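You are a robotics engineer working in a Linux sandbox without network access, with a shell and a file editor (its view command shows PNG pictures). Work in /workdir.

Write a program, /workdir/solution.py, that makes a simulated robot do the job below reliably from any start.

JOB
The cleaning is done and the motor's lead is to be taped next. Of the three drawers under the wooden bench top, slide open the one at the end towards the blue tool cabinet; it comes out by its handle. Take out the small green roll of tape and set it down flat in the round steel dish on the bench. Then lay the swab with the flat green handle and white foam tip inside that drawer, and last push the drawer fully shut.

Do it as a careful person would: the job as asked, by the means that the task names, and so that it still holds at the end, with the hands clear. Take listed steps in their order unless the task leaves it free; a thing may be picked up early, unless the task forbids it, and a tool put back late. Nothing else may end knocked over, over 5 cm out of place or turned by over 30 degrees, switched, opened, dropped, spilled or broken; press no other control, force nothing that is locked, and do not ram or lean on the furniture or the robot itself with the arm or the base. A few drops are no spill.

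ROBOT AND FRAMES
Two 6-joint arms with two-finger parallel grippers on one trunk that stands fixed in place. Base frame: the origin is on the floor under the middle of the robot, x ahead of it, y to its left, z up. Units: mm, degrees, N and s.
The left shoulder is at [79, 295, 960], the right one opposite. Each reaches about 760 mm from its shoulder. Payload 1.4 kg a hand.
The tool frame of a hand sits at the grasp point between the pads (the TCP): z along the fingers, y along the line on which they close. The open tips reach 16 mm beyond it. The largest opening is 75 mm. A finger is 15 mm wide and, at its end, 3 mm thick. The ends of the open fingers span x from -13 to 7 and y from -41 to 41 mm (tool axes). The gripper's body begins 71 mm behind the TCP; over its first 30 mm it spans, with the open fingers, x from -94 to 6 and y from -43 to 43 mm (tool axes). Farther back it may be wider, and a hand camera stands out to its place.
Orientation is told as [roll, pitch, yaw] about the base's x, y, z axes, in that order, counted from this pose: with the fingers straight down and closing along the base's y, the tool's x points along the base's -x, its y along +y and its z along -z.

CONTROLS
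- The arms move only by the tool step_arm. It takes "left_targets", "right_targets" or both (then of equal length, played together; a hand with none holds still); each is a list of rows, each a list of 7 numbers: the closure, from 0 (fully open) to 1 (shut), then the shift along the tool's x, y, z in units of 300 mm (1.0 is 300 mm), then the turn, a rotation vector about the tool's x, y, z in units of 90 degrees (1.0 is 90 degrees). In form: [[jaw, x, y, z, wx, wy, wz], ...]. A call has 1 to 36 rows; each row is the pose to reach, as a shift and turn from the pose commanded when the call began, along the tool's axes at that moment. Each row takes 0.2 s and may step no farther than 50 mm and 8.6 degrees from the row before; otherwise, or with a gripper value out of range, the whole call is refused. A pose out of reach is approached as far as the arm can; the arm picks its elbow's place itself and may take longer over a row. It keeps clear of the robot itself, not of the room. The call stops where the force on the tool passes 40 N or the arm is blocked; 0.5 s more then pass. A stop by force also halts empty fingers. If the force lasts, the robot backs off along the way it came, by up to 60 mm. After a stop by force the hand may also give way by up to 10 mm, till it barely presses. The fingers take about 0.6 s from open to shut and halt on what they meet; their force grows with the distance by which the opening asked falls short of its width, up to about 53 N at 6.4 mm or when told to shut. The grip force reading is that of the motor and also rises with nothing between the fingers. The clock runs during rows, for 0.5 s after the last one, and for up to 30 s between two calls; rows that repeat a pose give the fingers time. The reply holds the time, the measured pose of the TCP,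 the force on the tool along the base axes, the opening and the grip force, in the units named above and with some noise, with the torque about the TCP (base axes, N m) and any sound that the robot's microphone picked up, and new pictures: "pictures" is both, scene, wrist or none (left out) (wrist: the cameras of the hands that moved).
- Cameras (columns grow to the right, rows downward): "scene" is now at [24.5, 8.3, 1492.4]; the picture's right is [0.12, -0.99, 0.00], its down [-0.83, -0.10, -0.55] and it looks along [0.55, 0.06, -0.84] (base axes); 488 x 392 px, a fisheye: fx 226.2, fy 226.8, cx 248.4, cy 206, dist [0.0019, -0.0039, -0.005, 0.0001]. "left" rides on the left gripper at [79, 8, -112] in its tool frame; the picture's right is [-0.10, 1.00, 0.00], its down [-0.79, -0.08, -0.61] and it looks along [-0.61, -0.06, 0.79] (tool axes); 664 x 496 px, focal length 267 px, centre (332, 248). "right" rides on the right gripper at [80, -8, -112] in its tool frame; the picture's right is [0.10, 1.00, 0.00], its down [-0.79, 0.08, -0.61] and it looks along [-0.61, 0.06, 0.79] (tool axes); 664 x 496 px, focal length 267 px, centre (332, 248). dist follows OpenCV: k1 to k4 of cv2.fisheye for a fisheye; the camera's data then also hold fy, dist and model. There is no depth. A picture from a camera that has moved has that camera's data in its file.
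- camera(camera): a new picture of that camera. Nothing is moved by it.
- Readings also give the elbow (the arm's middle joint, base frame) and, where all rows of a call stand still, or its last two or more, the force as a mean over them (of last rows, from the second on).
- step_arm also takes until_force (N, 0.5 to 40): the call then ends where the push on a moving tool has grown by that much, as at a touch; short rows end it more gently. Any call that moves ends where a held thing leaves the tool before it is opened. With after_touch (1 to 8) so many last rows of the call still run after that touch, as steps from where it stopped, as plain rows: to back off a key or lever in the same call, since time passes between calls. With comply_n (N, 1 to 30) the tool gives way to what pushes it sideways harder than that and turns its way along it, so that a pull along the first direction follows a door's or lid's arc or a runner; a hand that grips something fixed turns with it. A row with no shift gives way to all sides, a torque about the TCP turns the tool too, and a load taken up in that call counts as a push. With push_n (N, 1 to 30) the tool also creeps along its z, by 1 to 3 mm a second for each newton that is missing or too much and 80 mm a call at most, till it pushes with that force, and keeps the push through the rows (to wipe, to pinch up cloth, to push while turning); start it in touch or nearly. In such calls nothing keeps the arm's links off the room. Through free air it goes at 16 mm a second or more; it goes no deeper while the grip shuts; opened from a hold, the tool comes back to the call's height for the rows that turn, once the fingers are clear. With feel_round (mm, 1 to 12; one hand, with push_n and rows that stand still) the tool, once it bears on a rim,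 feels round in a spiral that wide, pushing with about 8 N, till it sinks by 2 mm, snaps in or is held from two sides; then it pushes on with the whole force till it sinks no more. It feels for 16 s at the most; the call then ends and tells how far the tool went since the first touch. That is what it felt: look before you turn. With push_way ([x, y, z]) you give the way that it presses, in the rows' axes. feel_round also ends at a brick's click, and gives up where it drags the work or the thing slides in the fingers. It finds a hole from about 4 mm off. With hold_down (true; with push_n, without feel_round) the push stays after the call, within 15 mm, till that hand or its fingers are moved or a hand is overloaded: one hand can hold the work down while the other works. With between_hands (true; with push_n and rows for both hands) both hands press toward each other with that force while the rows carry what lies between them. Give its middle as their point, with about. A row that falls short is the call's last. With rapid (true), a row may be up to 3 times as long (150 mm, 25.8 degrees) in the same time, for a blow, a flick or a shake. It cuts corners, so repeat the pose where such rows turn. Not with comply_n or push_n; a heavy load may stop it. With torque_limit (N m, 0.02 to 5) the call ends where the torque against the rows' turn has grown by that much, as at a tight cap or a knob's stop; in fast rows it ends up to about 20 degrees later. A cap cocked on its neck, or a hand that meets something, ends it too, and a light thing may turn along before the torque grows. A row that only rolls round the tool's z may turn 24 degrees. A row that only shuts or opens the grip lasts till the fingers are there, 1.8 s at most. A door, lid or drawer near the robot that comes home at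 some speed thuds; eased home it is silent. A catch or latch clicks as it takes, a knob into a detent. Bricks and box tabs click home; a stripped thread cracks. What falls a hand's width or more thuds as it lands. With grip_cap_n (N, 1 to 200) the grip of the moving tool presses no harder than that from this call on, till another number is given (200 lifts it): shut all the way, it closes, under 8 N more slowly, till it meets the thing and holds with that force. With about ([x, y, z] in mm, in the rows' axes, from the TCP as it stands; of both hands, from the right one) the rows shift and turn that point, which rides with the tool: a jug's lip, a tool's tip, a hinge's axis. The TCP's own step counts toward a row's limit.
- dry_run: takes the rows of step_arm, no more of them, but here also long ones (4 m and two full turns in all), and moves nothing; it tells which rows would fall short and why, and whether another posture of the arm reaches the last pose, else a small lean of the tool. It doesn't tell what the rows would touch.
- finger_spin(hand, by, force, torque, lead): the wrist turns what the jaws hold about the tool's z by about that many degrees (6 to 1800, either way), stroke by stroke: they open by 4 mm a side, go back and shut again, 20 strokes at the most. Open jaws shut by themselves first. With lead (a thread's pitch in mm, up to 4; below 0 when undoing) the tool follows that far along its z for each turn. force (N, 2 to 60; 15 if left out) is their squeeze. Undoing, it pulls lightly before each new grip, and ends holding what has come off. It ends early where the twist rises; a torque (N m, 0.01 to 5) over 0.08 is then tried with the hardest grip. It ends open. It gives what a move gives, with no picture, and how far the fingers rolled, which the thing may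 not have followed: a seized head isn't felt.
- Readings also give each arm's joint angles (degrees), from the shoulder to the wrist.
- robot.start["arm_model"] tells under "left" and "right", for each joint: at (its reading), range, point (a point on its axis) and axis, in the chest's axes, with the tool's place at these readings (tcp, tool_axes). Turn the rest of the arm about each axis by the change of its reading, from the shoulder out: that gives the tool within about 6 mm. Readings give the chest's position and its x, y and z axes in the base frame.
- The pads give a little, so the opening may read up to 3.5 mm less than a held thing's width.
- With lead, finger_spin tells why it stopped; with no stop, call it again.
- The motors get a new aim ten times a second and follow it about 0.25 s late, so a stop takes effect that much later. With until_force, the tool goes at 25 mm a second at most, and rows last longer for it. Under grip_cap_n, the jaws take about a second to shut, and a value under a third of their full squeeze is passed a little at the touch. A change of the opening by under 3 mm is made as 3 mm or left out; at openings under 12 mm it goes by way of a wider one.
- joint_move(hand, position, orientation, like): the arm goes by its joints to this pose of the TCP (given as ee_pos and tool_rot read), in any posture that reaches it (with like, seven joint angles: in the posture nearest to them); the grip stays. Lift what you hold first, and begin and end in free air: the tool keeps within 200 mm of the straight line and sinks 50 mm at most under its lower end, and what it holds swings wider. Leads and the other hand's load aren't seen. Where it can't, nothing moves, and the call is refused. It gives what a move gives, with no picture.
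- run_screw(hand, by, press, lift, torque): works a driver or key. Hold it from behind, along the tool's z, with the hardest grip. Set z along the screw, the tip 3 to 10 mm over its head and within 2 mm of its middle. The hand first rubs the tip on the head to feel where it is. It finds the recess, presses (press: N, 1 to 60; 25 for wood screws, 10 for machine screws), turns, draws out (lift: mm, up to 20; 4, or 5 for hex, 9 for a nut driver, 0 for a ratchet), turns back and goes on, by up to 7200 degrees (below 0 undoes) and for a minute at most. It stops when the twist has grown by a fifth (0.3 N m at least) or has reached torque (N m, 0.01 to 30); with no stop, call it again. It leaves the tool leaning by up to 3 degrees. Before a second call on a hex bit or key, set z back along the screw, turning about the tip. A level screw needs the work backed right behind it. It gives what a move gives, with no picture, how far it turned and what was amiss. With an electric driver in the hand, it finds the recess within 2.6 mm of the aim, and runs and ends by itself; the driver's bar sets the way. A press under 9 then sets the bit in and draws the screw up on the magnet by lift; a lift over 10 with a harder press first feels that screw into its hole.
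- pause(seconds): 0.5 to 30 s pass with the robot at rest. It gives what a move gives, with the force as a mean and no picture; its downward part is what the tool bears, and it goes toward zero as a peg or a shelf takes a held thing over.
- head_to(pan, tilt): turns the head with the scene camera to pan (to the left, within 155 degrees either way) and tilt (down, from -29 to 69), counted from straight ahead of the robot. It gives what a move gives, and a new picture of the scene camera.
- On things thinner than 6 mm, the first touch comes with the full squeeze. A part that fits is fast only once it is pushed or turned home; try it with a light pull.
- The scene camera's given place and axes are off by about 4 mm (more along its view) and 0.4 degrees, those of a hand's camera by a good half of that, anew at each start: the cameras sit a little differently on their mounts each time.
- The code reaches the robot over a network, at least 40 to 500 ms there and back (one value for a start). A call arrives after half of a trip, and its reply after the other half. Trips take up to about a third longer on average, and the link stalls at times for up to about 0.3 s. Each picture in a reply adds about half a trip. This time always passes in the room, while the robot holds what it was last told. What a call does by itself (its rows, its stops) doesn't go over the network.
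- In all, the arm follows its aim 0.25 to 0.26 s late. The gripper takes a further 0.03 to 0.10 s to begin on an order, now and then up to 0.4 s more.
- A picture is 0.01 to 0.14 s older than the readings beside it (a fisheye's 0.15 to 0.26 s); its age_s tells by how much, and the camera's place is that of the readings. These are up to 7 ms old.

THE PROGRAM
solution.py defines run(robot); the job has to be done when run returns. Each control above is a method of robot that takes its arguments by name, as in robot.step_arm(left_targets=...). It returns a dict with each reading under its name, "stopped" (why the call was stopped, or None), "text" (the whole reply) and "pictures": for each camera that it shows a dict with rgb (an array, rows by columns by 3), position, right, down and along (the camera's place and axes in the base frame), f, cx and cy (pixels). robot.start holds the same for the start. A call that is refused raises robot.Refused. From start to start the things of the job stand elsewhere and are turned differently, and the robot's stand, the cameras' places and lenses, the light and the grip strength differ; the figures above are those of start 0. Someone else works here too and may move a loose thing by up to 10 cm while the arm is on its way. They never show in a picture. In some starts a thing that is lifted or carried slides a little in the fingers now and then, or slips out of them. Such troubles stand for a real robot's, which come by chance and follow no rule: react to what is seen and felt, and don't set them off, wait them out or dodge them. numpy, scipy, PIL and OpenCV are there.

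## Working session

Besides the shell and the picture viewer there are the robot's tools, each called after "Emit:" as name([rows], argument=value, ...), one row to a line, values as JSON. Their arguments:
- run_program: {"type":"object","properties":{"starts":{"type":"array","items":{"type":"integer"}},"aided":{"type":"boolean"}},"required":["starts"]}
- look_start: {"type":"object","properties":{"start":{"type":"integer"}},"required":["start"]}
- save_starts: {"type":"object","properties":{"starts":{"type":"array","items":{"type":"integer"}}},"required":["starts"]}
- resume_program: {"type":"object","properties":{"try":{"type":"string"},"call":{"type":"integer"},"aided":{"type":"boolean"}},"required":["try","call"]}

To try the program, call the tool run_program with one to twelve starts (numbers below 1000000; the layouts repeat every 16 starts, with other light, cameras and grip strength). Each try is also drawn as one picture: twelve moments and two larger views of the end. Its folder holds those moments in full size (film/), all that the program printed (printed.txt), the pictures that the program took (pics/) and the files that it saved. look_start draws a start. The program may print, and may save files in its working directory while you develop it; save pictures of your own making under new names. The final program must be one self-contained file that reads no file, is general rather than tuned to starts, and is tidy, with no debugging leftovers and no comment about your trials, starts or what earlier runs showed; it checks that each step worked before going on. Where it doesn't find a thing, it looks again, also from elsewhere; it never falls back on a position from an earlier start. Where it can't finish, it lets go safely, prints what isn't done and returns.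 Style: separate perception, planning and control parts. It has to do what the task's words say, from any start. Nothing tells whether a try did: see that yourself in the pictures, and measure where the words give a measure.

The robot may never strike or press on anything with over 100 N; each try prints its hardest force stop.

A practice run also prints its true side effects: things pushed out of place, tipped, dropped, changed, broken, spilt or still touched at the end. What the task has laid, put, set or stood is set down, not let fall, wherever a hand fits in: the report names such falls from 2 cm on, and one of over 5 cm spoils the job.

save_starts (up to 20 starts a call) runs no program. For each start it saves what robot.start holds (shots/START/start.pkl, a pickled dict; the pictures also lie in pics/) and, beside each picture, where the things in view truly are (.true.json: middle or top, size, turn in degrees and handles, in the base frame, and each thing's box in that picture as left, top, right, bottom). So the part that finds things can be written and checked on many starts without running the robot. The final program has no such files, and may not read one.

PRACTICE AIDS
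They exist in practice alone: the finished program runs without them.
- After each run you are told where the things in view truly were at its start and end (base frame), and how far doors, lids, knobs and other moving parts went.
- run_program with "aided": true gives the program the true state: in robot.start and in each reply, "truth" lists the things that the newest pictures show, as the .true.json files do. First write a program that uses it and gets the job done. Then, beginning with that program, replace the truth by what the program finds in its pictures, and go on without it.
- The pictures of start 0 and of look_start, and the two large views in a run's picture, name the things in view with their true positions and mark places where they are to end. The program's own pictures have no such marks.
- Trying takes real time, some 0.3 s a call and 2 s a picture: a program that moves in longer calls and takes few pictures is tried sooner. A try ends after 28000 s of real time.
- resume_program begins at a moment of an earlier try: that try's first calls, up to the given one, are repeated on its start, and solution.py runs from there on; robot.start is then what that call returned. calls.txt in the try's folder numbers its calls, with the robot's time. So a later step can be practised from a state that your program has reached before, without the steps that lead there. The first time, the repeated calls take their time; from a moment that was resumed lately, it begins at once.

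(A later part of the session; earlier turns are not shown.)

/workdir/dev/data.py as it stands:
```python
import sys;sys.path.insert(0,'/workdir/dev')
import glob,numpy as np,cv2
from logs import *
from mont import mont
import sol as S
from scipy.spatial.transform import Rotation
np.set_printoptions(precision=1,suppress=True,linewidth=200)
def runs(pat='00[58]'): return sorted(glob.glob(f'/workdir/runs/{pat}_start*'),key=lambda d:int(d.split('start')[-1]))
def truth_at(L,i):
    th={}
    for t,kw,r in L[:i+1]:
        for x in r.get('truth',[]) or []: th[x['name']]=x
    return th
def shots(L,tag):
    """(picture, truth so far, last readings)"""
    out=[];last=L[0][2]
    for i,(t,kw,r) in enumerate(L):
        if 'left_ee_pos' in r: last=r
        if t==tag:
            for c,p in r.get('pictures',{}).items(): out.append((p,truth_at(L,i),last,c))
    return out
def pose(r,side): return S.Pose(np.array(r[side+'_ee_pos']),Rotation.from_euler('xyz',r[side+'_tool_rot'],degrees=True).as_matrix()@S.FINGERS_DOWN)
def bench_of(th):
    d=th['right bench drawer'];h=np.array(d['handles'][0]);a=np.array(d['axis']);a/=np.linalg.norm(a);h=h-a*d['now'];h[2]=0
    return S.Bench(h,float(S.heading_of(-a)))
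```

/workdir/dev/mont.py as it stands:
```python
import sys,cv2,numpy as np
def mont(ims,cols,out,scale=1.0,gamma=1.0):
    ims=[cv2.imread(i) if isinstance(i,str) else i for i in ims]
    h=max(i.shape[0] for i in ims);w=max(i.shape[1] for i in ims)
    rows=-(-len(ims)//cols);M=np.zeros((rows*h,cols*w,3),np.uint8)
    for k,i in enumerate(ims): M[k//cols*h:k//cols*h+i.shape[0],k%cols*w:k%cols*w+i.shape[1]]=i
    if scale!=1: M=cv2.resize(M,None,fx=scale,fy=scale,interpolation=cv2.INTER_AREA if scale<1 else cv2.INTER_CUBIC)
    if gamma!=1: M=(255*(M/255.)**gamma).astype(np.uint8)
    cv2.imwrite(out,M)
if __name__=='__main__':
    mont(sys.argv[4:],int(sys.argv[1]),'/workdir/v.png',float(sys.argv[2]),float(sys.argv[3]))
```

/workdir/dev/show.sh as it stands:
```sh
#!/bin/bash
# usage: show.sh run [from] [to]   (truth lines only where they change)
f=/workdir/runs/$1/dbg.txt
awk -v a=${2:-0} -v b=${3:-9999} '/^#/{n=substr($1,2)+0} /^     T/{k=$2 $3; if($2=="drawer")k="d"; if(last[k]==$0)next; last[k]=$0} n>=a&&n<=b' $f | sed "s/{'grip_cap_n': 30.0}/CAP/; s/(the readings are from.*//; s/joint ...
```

View /workdir/v.png

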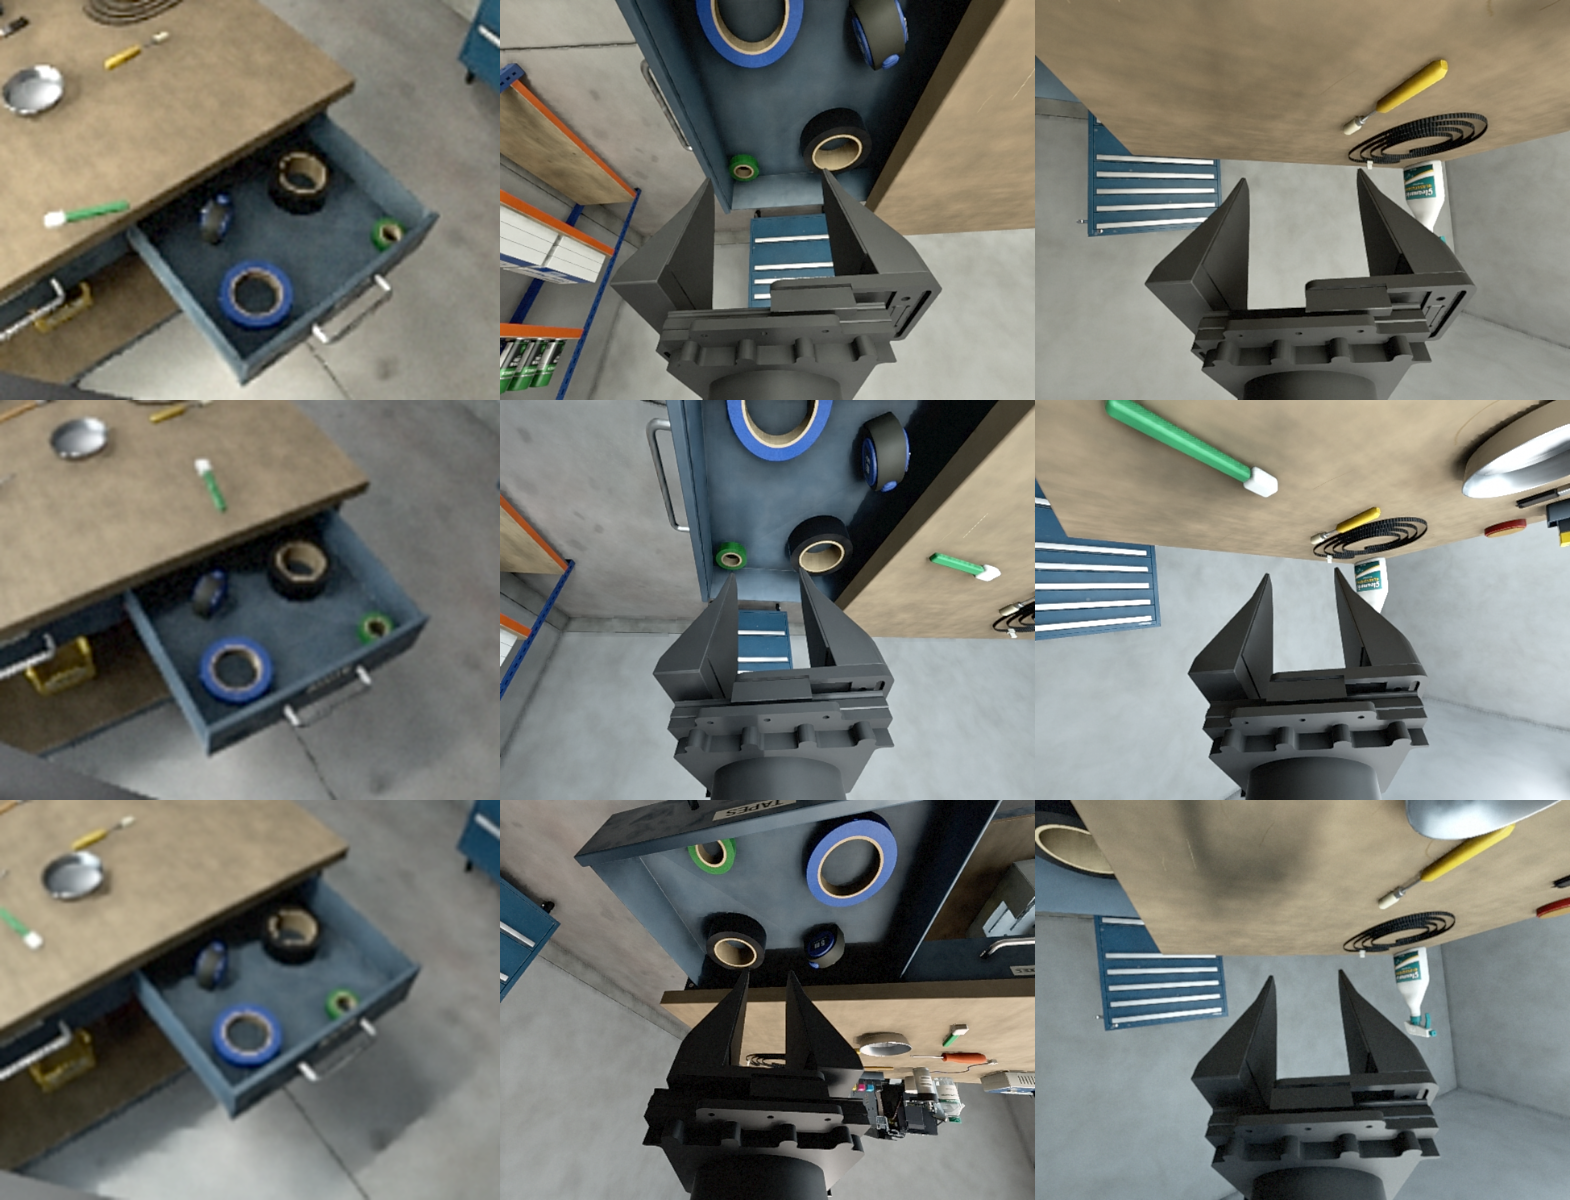

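```bash
cd /workdir/dev; cat logs.py; sed -n 20,80p data.py; cat replay.py | head -60; ./show.sh 035_start45 25 60; ./show.sh 035_start41 120 200 | grep -v "^#" | cut -c1-170
```

```text
import pickle,glob,sys,numpy as np,cv2
def log(path): return pickle.load(open(path+'/log.pkl','rb'))
def pics(L,tag):
    return [(p,r,c) for t,kw,r in L if t==tag for c,p in r.get('pictures',{}).items()]
def bgr(p): return np.ascontiguousarray(p['rgb'][...,::-1])
            for c,p in r.get('pictures',{}).items(): out.append((p,truth_at(L,i),last,c))
    return out
def pose(r,side): return S.Pose(np.array(r[side+'_ee_pos']),Rotation.from_euler('xyz',r[side+'_tool_rot'],degrees=True).as_matrix()@S.FINGERS_DOWN)
def bench_of(th):
    d=th['right bench drawer'];h=np.array(d['handles'][0]);a=np.array(d['axis']);a/=np.linalg.norm(a);h=h-a*d['now'];h[2]=0
    return S.Bench(h,float(S.heading_of(-a)))
"""rebuild the Job's state from a logged run: replay(run, n) -> job after locate on head picture n"""
from data import *
import re
class Fake:
    Refused=RuntimeError
    def __init__(s,L): s.start=L[0][2]
def postures_at(L,n):
    r=[r for t,kw,r in L if kw.get('n')==n][0]
    out={}
    for sd in S.SIDES:
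        a=S.Arm(Fake(L),sd);a.reply=r;out[sd]=a.posture
    return r,out
def heads(L): return [kw['n'] for t,kw,r in L if t=='head_to']
def survey(L):
    ns=heads(L)[:3];pics=[postures_at(L,n)[0]['pictures']['scene'] for n in ns];cast=S.colour_cast(pics)
    views=[S.scene_view(p,cast,postures_at(L,n)[1]) for p,n in zip(pics,ns)]
    b=S.find_bench(views);b=S.sharpen_bench(views,S.bench_towards(b,S.find_cabinet(views,b)));return cast,b
def believed_opened(L,b):
    calls=[(kw,r) for t,kw,r in L if t=='step_arm']
    i=[k for k,(kw,r) in enumerate(calls) if 'grip_cap_n' in kw][:2]
    sd='left' if 'left_targets' in calls[i[0]][0] else 'right'
    j=i[1]-2
    return (np.array(calls[i[0]][1][sd+'_ee_pos'])-calls[j][1][sd+'_ee_pos'])@b.inward,sd
def view(L,n,cast):
    r,q=postures_at(L,n);return S.scene_view(r['pictures']['scene'],cast,q)
def world(L,n,cast,b,opened,thing):
    v=view(L,n,cast);dish=S.find_dish([v],b).position
    pose=S.find_thing(thing,v,b,opened,[dish] if thing is S.SWAB else [])
    pose=[p for p in pose if thing is S.SWAB or p.position[2]<760 or b.to_bench(p.position)[0]>-600][0]
    patches=(S.bench_clutter([v],b).without([dish],S.DISH_RADIUS+36.),*S.drawer_clutter([v],b,opened))
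    cl=tuple(p.without(pose.place(thing.balls[:,:3]),26.) for p in patches)
    return S.World(S.PARKED,b,opened,cl,dish),pose
#25 t=77.0 l n=21 p=[303.7 458.5 1007.1] F=[3.5 4.0 2.1] o=40.2 g=0.0   
#26 t=82.2 l n=22 p=[340.2 150.0 764.5] F=[-0.7 0.2 3.5] o=40.2 g=0.0   
#27 pause t=84.1 [340.0 149.9 764.5] [0.1 0.5 1.4] [-123.5 -518.3 1003.9] [1.0 1.2 -0.4]
#28 camera {'camera': 'left'} 
   fit tape_outline 0.72 0.89 [-0.2  0.3  0.  -0.3 -0.3 -0.4  0.   0.   0. ]
SEEN tape [300.1 150.7 677.6] -0.0 [-0.6  1.1  0.1]
#29 t=87.5 l n=2 p=[320.4 151.2 753.9] F=[-1.4 0.0 0.9] o=40.2 g=0.1   
#30 t=89.2 l n=5 p=[321.1 149.9 717.7] F=[-0.5 1.2 2.9] o=40.2 g=0.0   
#31 t=90.2 l n=1 p=[326.4 149.8 719.9] F=[-5.0 -0.1 2.4] o=40.2 g=0.1   
#32 t=91.1 l n=1 p=[323.4 149.0 719.5] F=[2.7 0.2 -2.8] o=40.2 g=0.1   
#33 pause t=93.0 [323.4 149.0 719.5] [4.2 1.2 -2.7] [-123.6 -518.4 1003.9] [1.5 1.3 -0.8]
#34 camera {'camera': 'left'} 
   fit tape_outline 0.73 0.9 [ 0.  -0.1 -0.1 -0.1 -0.1 -0.1  0.   0.   0. ]
SEEN tape [298.7 150.3 677.3] 0.0 [-0.6  1.  -0.2]
#35 t=95.4 l n=2 p=[319.4 150.3 711.1] F=[-1.7 0.6 1.7] o=40.2 g=0.1   
#36 t=96.5 l n=2 p=[327.5 146.9 705.2] F=[-4.6 1.9 2.9] o=40.2 g=0.0   
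#37 t=97.8 l n=2 p=[320.2 150.4 696.9] F=[-2.8 0.0 3.8] o=40.2 g=0.1   
#38 t=98.9 l n=2 p=[329.6 146.3 691.0] F=[2.9 1.3 -0.8] o=40.2 g=0.0   
#39 t=100.0 l n=2 p=[322.7 149.9 684.6] F=[0.8 -0.5 2.8] o=40.2 g=0.0   
#40 t=101.2 l n=2 p=[325.6 145.9 684.3] F=[-0.4 2.3 6.4] o=40.0 g=0.0   
     T drawer 298.6
     T tape [303.0 150.0 677.0] -137.0 0
#41 t=102.4 l n=2 p=[326.3 145.1 683.4] F=[0.6 2.0 14.8] o=40.0 g=0.0   
     T drawer 296.7
     T tape [304.0 148.0 677.0] -137.0 0
OFFSET -1.23 [  1.8 -28.    6. ]
#42 t=103.7 l n=3 p=[326.5 144.7 684.8] F=[0.6 1.2 -1.3] o=40.2 g=0.1   
#43 t=105.9 l n=3 p=[326.0 144.6 684.9] F=[-0.8 0.3 0.4] o=16.8 g=29.6 CAP  
     T tape [306.0 151.0 678.0] -142.0 0
#44 t=108.0 l n=7 p=[318.8 149.7 719.0] F=[-1.1 2.0 -0.9] o=16.8 g=29.5   
     T tape [299.0 156.0 711.0] -143.0 2
#45 t=109.9 l n=5 p=[327.7 149.3 757.1] F=[0.2 -0.6 -3.3] o=16.8 g=29.5   
     T tape [306.0 154.0 749.0] -143.0 2
#46 t=112.2 l n=9 p=[269.7 115.0 790.7] F=[0.0 0.2 -0.2] o=0.0 g=14.3  stopped in row 6 (left hand): the held thing left the tool; the commanded pose is now the measured one ['stopped in row 6 (left h
     T tape [243.0 111.0 699.0] -146.0 90
SETBACK the left arm was stopped on its way
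#47 joint_move
     T tape [240.0 109.0 699.0] -146.0 90
#48 t=119.5 l n=27 p=[196.9 531.4 1000.1] F=[1.0 0.0 0.0] o=20.0 g=0.1   
#49 t=123.9 l n=18 p=[-120.7 517.9 1003.7] F=[1.6 -0.9 -2.4] o=20.0 g=0.0   
#50 head_to {'pan': 8.59131534141499 'tilt': 55.0} 
OPENED 292.73
#51 head_to {'pan': 43.59131534141499 'tilt': 55.0} 
#52 head_to {'pan': -26.40868465858501 'tilt': 55.0} 
#53 t=132.8 l n=10 p=[58.4 582.2 1002.8] F=[-0.5 -3.3 -2.5] o=20.0 g=0.0   
#54 t=135.6 r n=10 p=[58.1 -582.1 1003.8] F=[-0.7 3.0 -2.6] o=75.0 g=0.1   
#55 head_to {'pan': 8.59131534141499 'tilt': 55.0} 
#56 t=140.2 l n=10 p=[-121.0 517.0 1003.4] F=[4.2 -3.7 -4.0] o=20.0 g=0.1   
#57 t=143.0 r n=10 p=[-121.5 -517.4 1004.4] F=[5.3 3.6 -3.9] o=75.0 g=0.1   
#58 t=149.0 r n=22 p=[328.2 -207.1 1003.5] F=[-0.4 -1.0 -1.4] o=75.0 g=0.1   
#59 t=152.8 r n=15 p=[265.4 118.1 909.1] F=[-4.2 -8.8 -1.2] o=75.0 g=0.1   
#60 pause t=154.7 [-121.7 517.2 1003.6] [1.9 -1.5 -1.6] [266.1 119.2 909.6] [-1.9 -4.6 -0.3]
     T tape [721.0 169.0 822.0] -30.0 4
     T tape [722.0 169.0 816.0] -30.0 4
     T tape [725.0 170.0 816.0] -29.0 5
     T tape [729.0 169.0 817.0] -30.0 6
LOWERED 1.2
     T dish [726.0 167.0 813.0] 41.0 0
     T tape [730.0 169.0 813.0] -30.0 0
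     T tape [730.0 169.0 813.0] -29.0 0
     T dish [725.0 168.0 813.0] 41.0 0
   fit dish_outline 0.82 0.97 [-0.1 -0.2 -0.3 -0.3 -0.2 -0.8  0.   0.   0. ]
   fit tape_outline 0.6 0.79 [ 0.1 -0.2  0.1  0.5  0.1  0.   0.2  0.1  0. ]
   LYING [ 6.1  2.6 13.6] 1.96
OPENED 302.87
LOCATED swab [528.  238.7 806. ] 150.43 [726.4 166.5 800. ]
TAKE 0.0/75.0 left t40.0 h30 [521.9 235.1 816.1] hov[-13.6  -8.   70. ] peek27 goal=False q=[-14.3  33.8 104.8  10.6  26.9 -37.2]
   fit swab_outline 0.76 0.98 [ 0.3 -0.4 -0.2 -0.5 -0.5  0.2  0.   0.  -0.1]
SEEN swab [522.8 230.7 812.3] 150.04 [ 1.1 -1.4 -0.8]
     T swab [590.0 280.0 806.0] 148.0 1
   fit swab_outline 0.16 0.26 [ 1.2 -1.5  1.2  0.9  1.6  0.5  0.   0.   0.5]
   fit swab_outline 0.41 0.6 [ 0.9 -1.3  1.4 -0.   1.3  1.8  1.4 -0.5  0.5]
SETBACK the swab is not where it was
OPENED 302.87
LOCATED swab [593.6 281.6 806. ] 145.43 [726.5 166.4 800. ]
TAKE 0.0/75.0 left t40.0 h25 [587.2 278.6 816.1] hov[-14.2  -6.8  70. ] peek27 goal=False q=[ -6.5  43.   89.5  12.1  19.9 -25.6]
   fit swab_outline 0.74 0.95 [ 0.3 -0.4 -0.2 -0.5 -0.3  0.4  0.   0.  -0.1]
SEEN swab [588.7 276.3 813.6] 144.77 [ 1.2 -1.6 -0.6]
   fit swab_outline 0.69 0.94 [-0.4  0.1  0.1  0.3  0.5  0.3  0.   0.  -0.4]
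SEEN swab [590.8 280.6 812.4] 143.71 [ 0.4 -1.3 -0.4]
   fit swab_outline 0.7 0.94 [-0.1  0.1  0.  -0.  -0.1  0.1  0.   0.   0.1]
SEEN swab [590.6 280.3 811.8] 144.06 [ 0.2 -1.  -0.4]
OFFSET 0.1 [ 1.2 -0.7 12.4]
     T swab [593.0 283.0 806.0] -154.0 1
     T swab [595.0 283.0 832.0] -153.0 2
     T swab [576.0 278.0 871.0] -153.0 3
PUT 1.1559931271034523e-14/44.0 left t40.0 h45 [530.9 150.4 816.3] hov[-11.1 -11.1  70. ] peek27 goal=False q=[-25.7  46.8  79.7  38.   37.3 -65.4]
     T swab [531.0 151.0 890.0] -132.0 2
     T swab [537.0 163.0 840.0] -132.0 0
     T swab [536.0 164.0 816.0] -132.0 0
     T swab [536.0 163.0 808.0] -132.0 0
     T swab [538.0 164.0 807.0] -132.0 1
     T swab [540.0 163.0 807.0] -133.0 1
LOWERED -1.24
     T swab [540.0 164.0 806.0] -133.0 1
OPENED 302.87
LOCATED swab [543.3 168.5 806. ] -134.57 [726.5 166.5 800. ]
TAKE 0.0/75.0 left t40.0 h-3 [536.2 168.8 816.1] hov[-15.7   0.7  70. ] peek27 goal=False q=[-17.6  35.  104.4   1.6   9.6 -11.6]
   fit swab_outline 0.72 0.9 [ 0.1 -1.  -0.4 -0.6 -0.4 -0.5  0.   0.   0. ]
SEEN swab [536.5 158.6 814.8] -134.38 [ 0.2 -3.5 -1.5]
   fit swab_outline 0.8 0.99 [ 0.   0.   0.1  0.3 -0.  -0.   0.   0.   0.1]
SEEN swab [538.5 159.  814.4] -134.05 [ 0.2 -3.5 -1.4]
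OFFSET -1.11 [-0.3  0.1 12.1]
     T swab [543.0 163.0 806.0] 180.0 1
     T swab [545.0 161.0 833.0] 180.0 2
     T swab [525.0 166.0 871.0] 180.0 2
PUT -1.3061246840530575e-14/44.0 left t40.0 h45 [530.2 149.7 816.1] hov[-11.1 -11.1  70. ] peek27 goal=False q=[-25.8  46.8  79.8  38.   37.4 -65.5]
     T swab [531.0 145.0 890.0] -133.0 3
     T swab [537.0 156.0 843.0] -133.0 2
     T swab [537.0 157.0 818.0] -133.0 2
     T swab [536.0 157.0 811.0] -133.0 2
     T swab [537.0 157.0 807.0] -134.0 2
```

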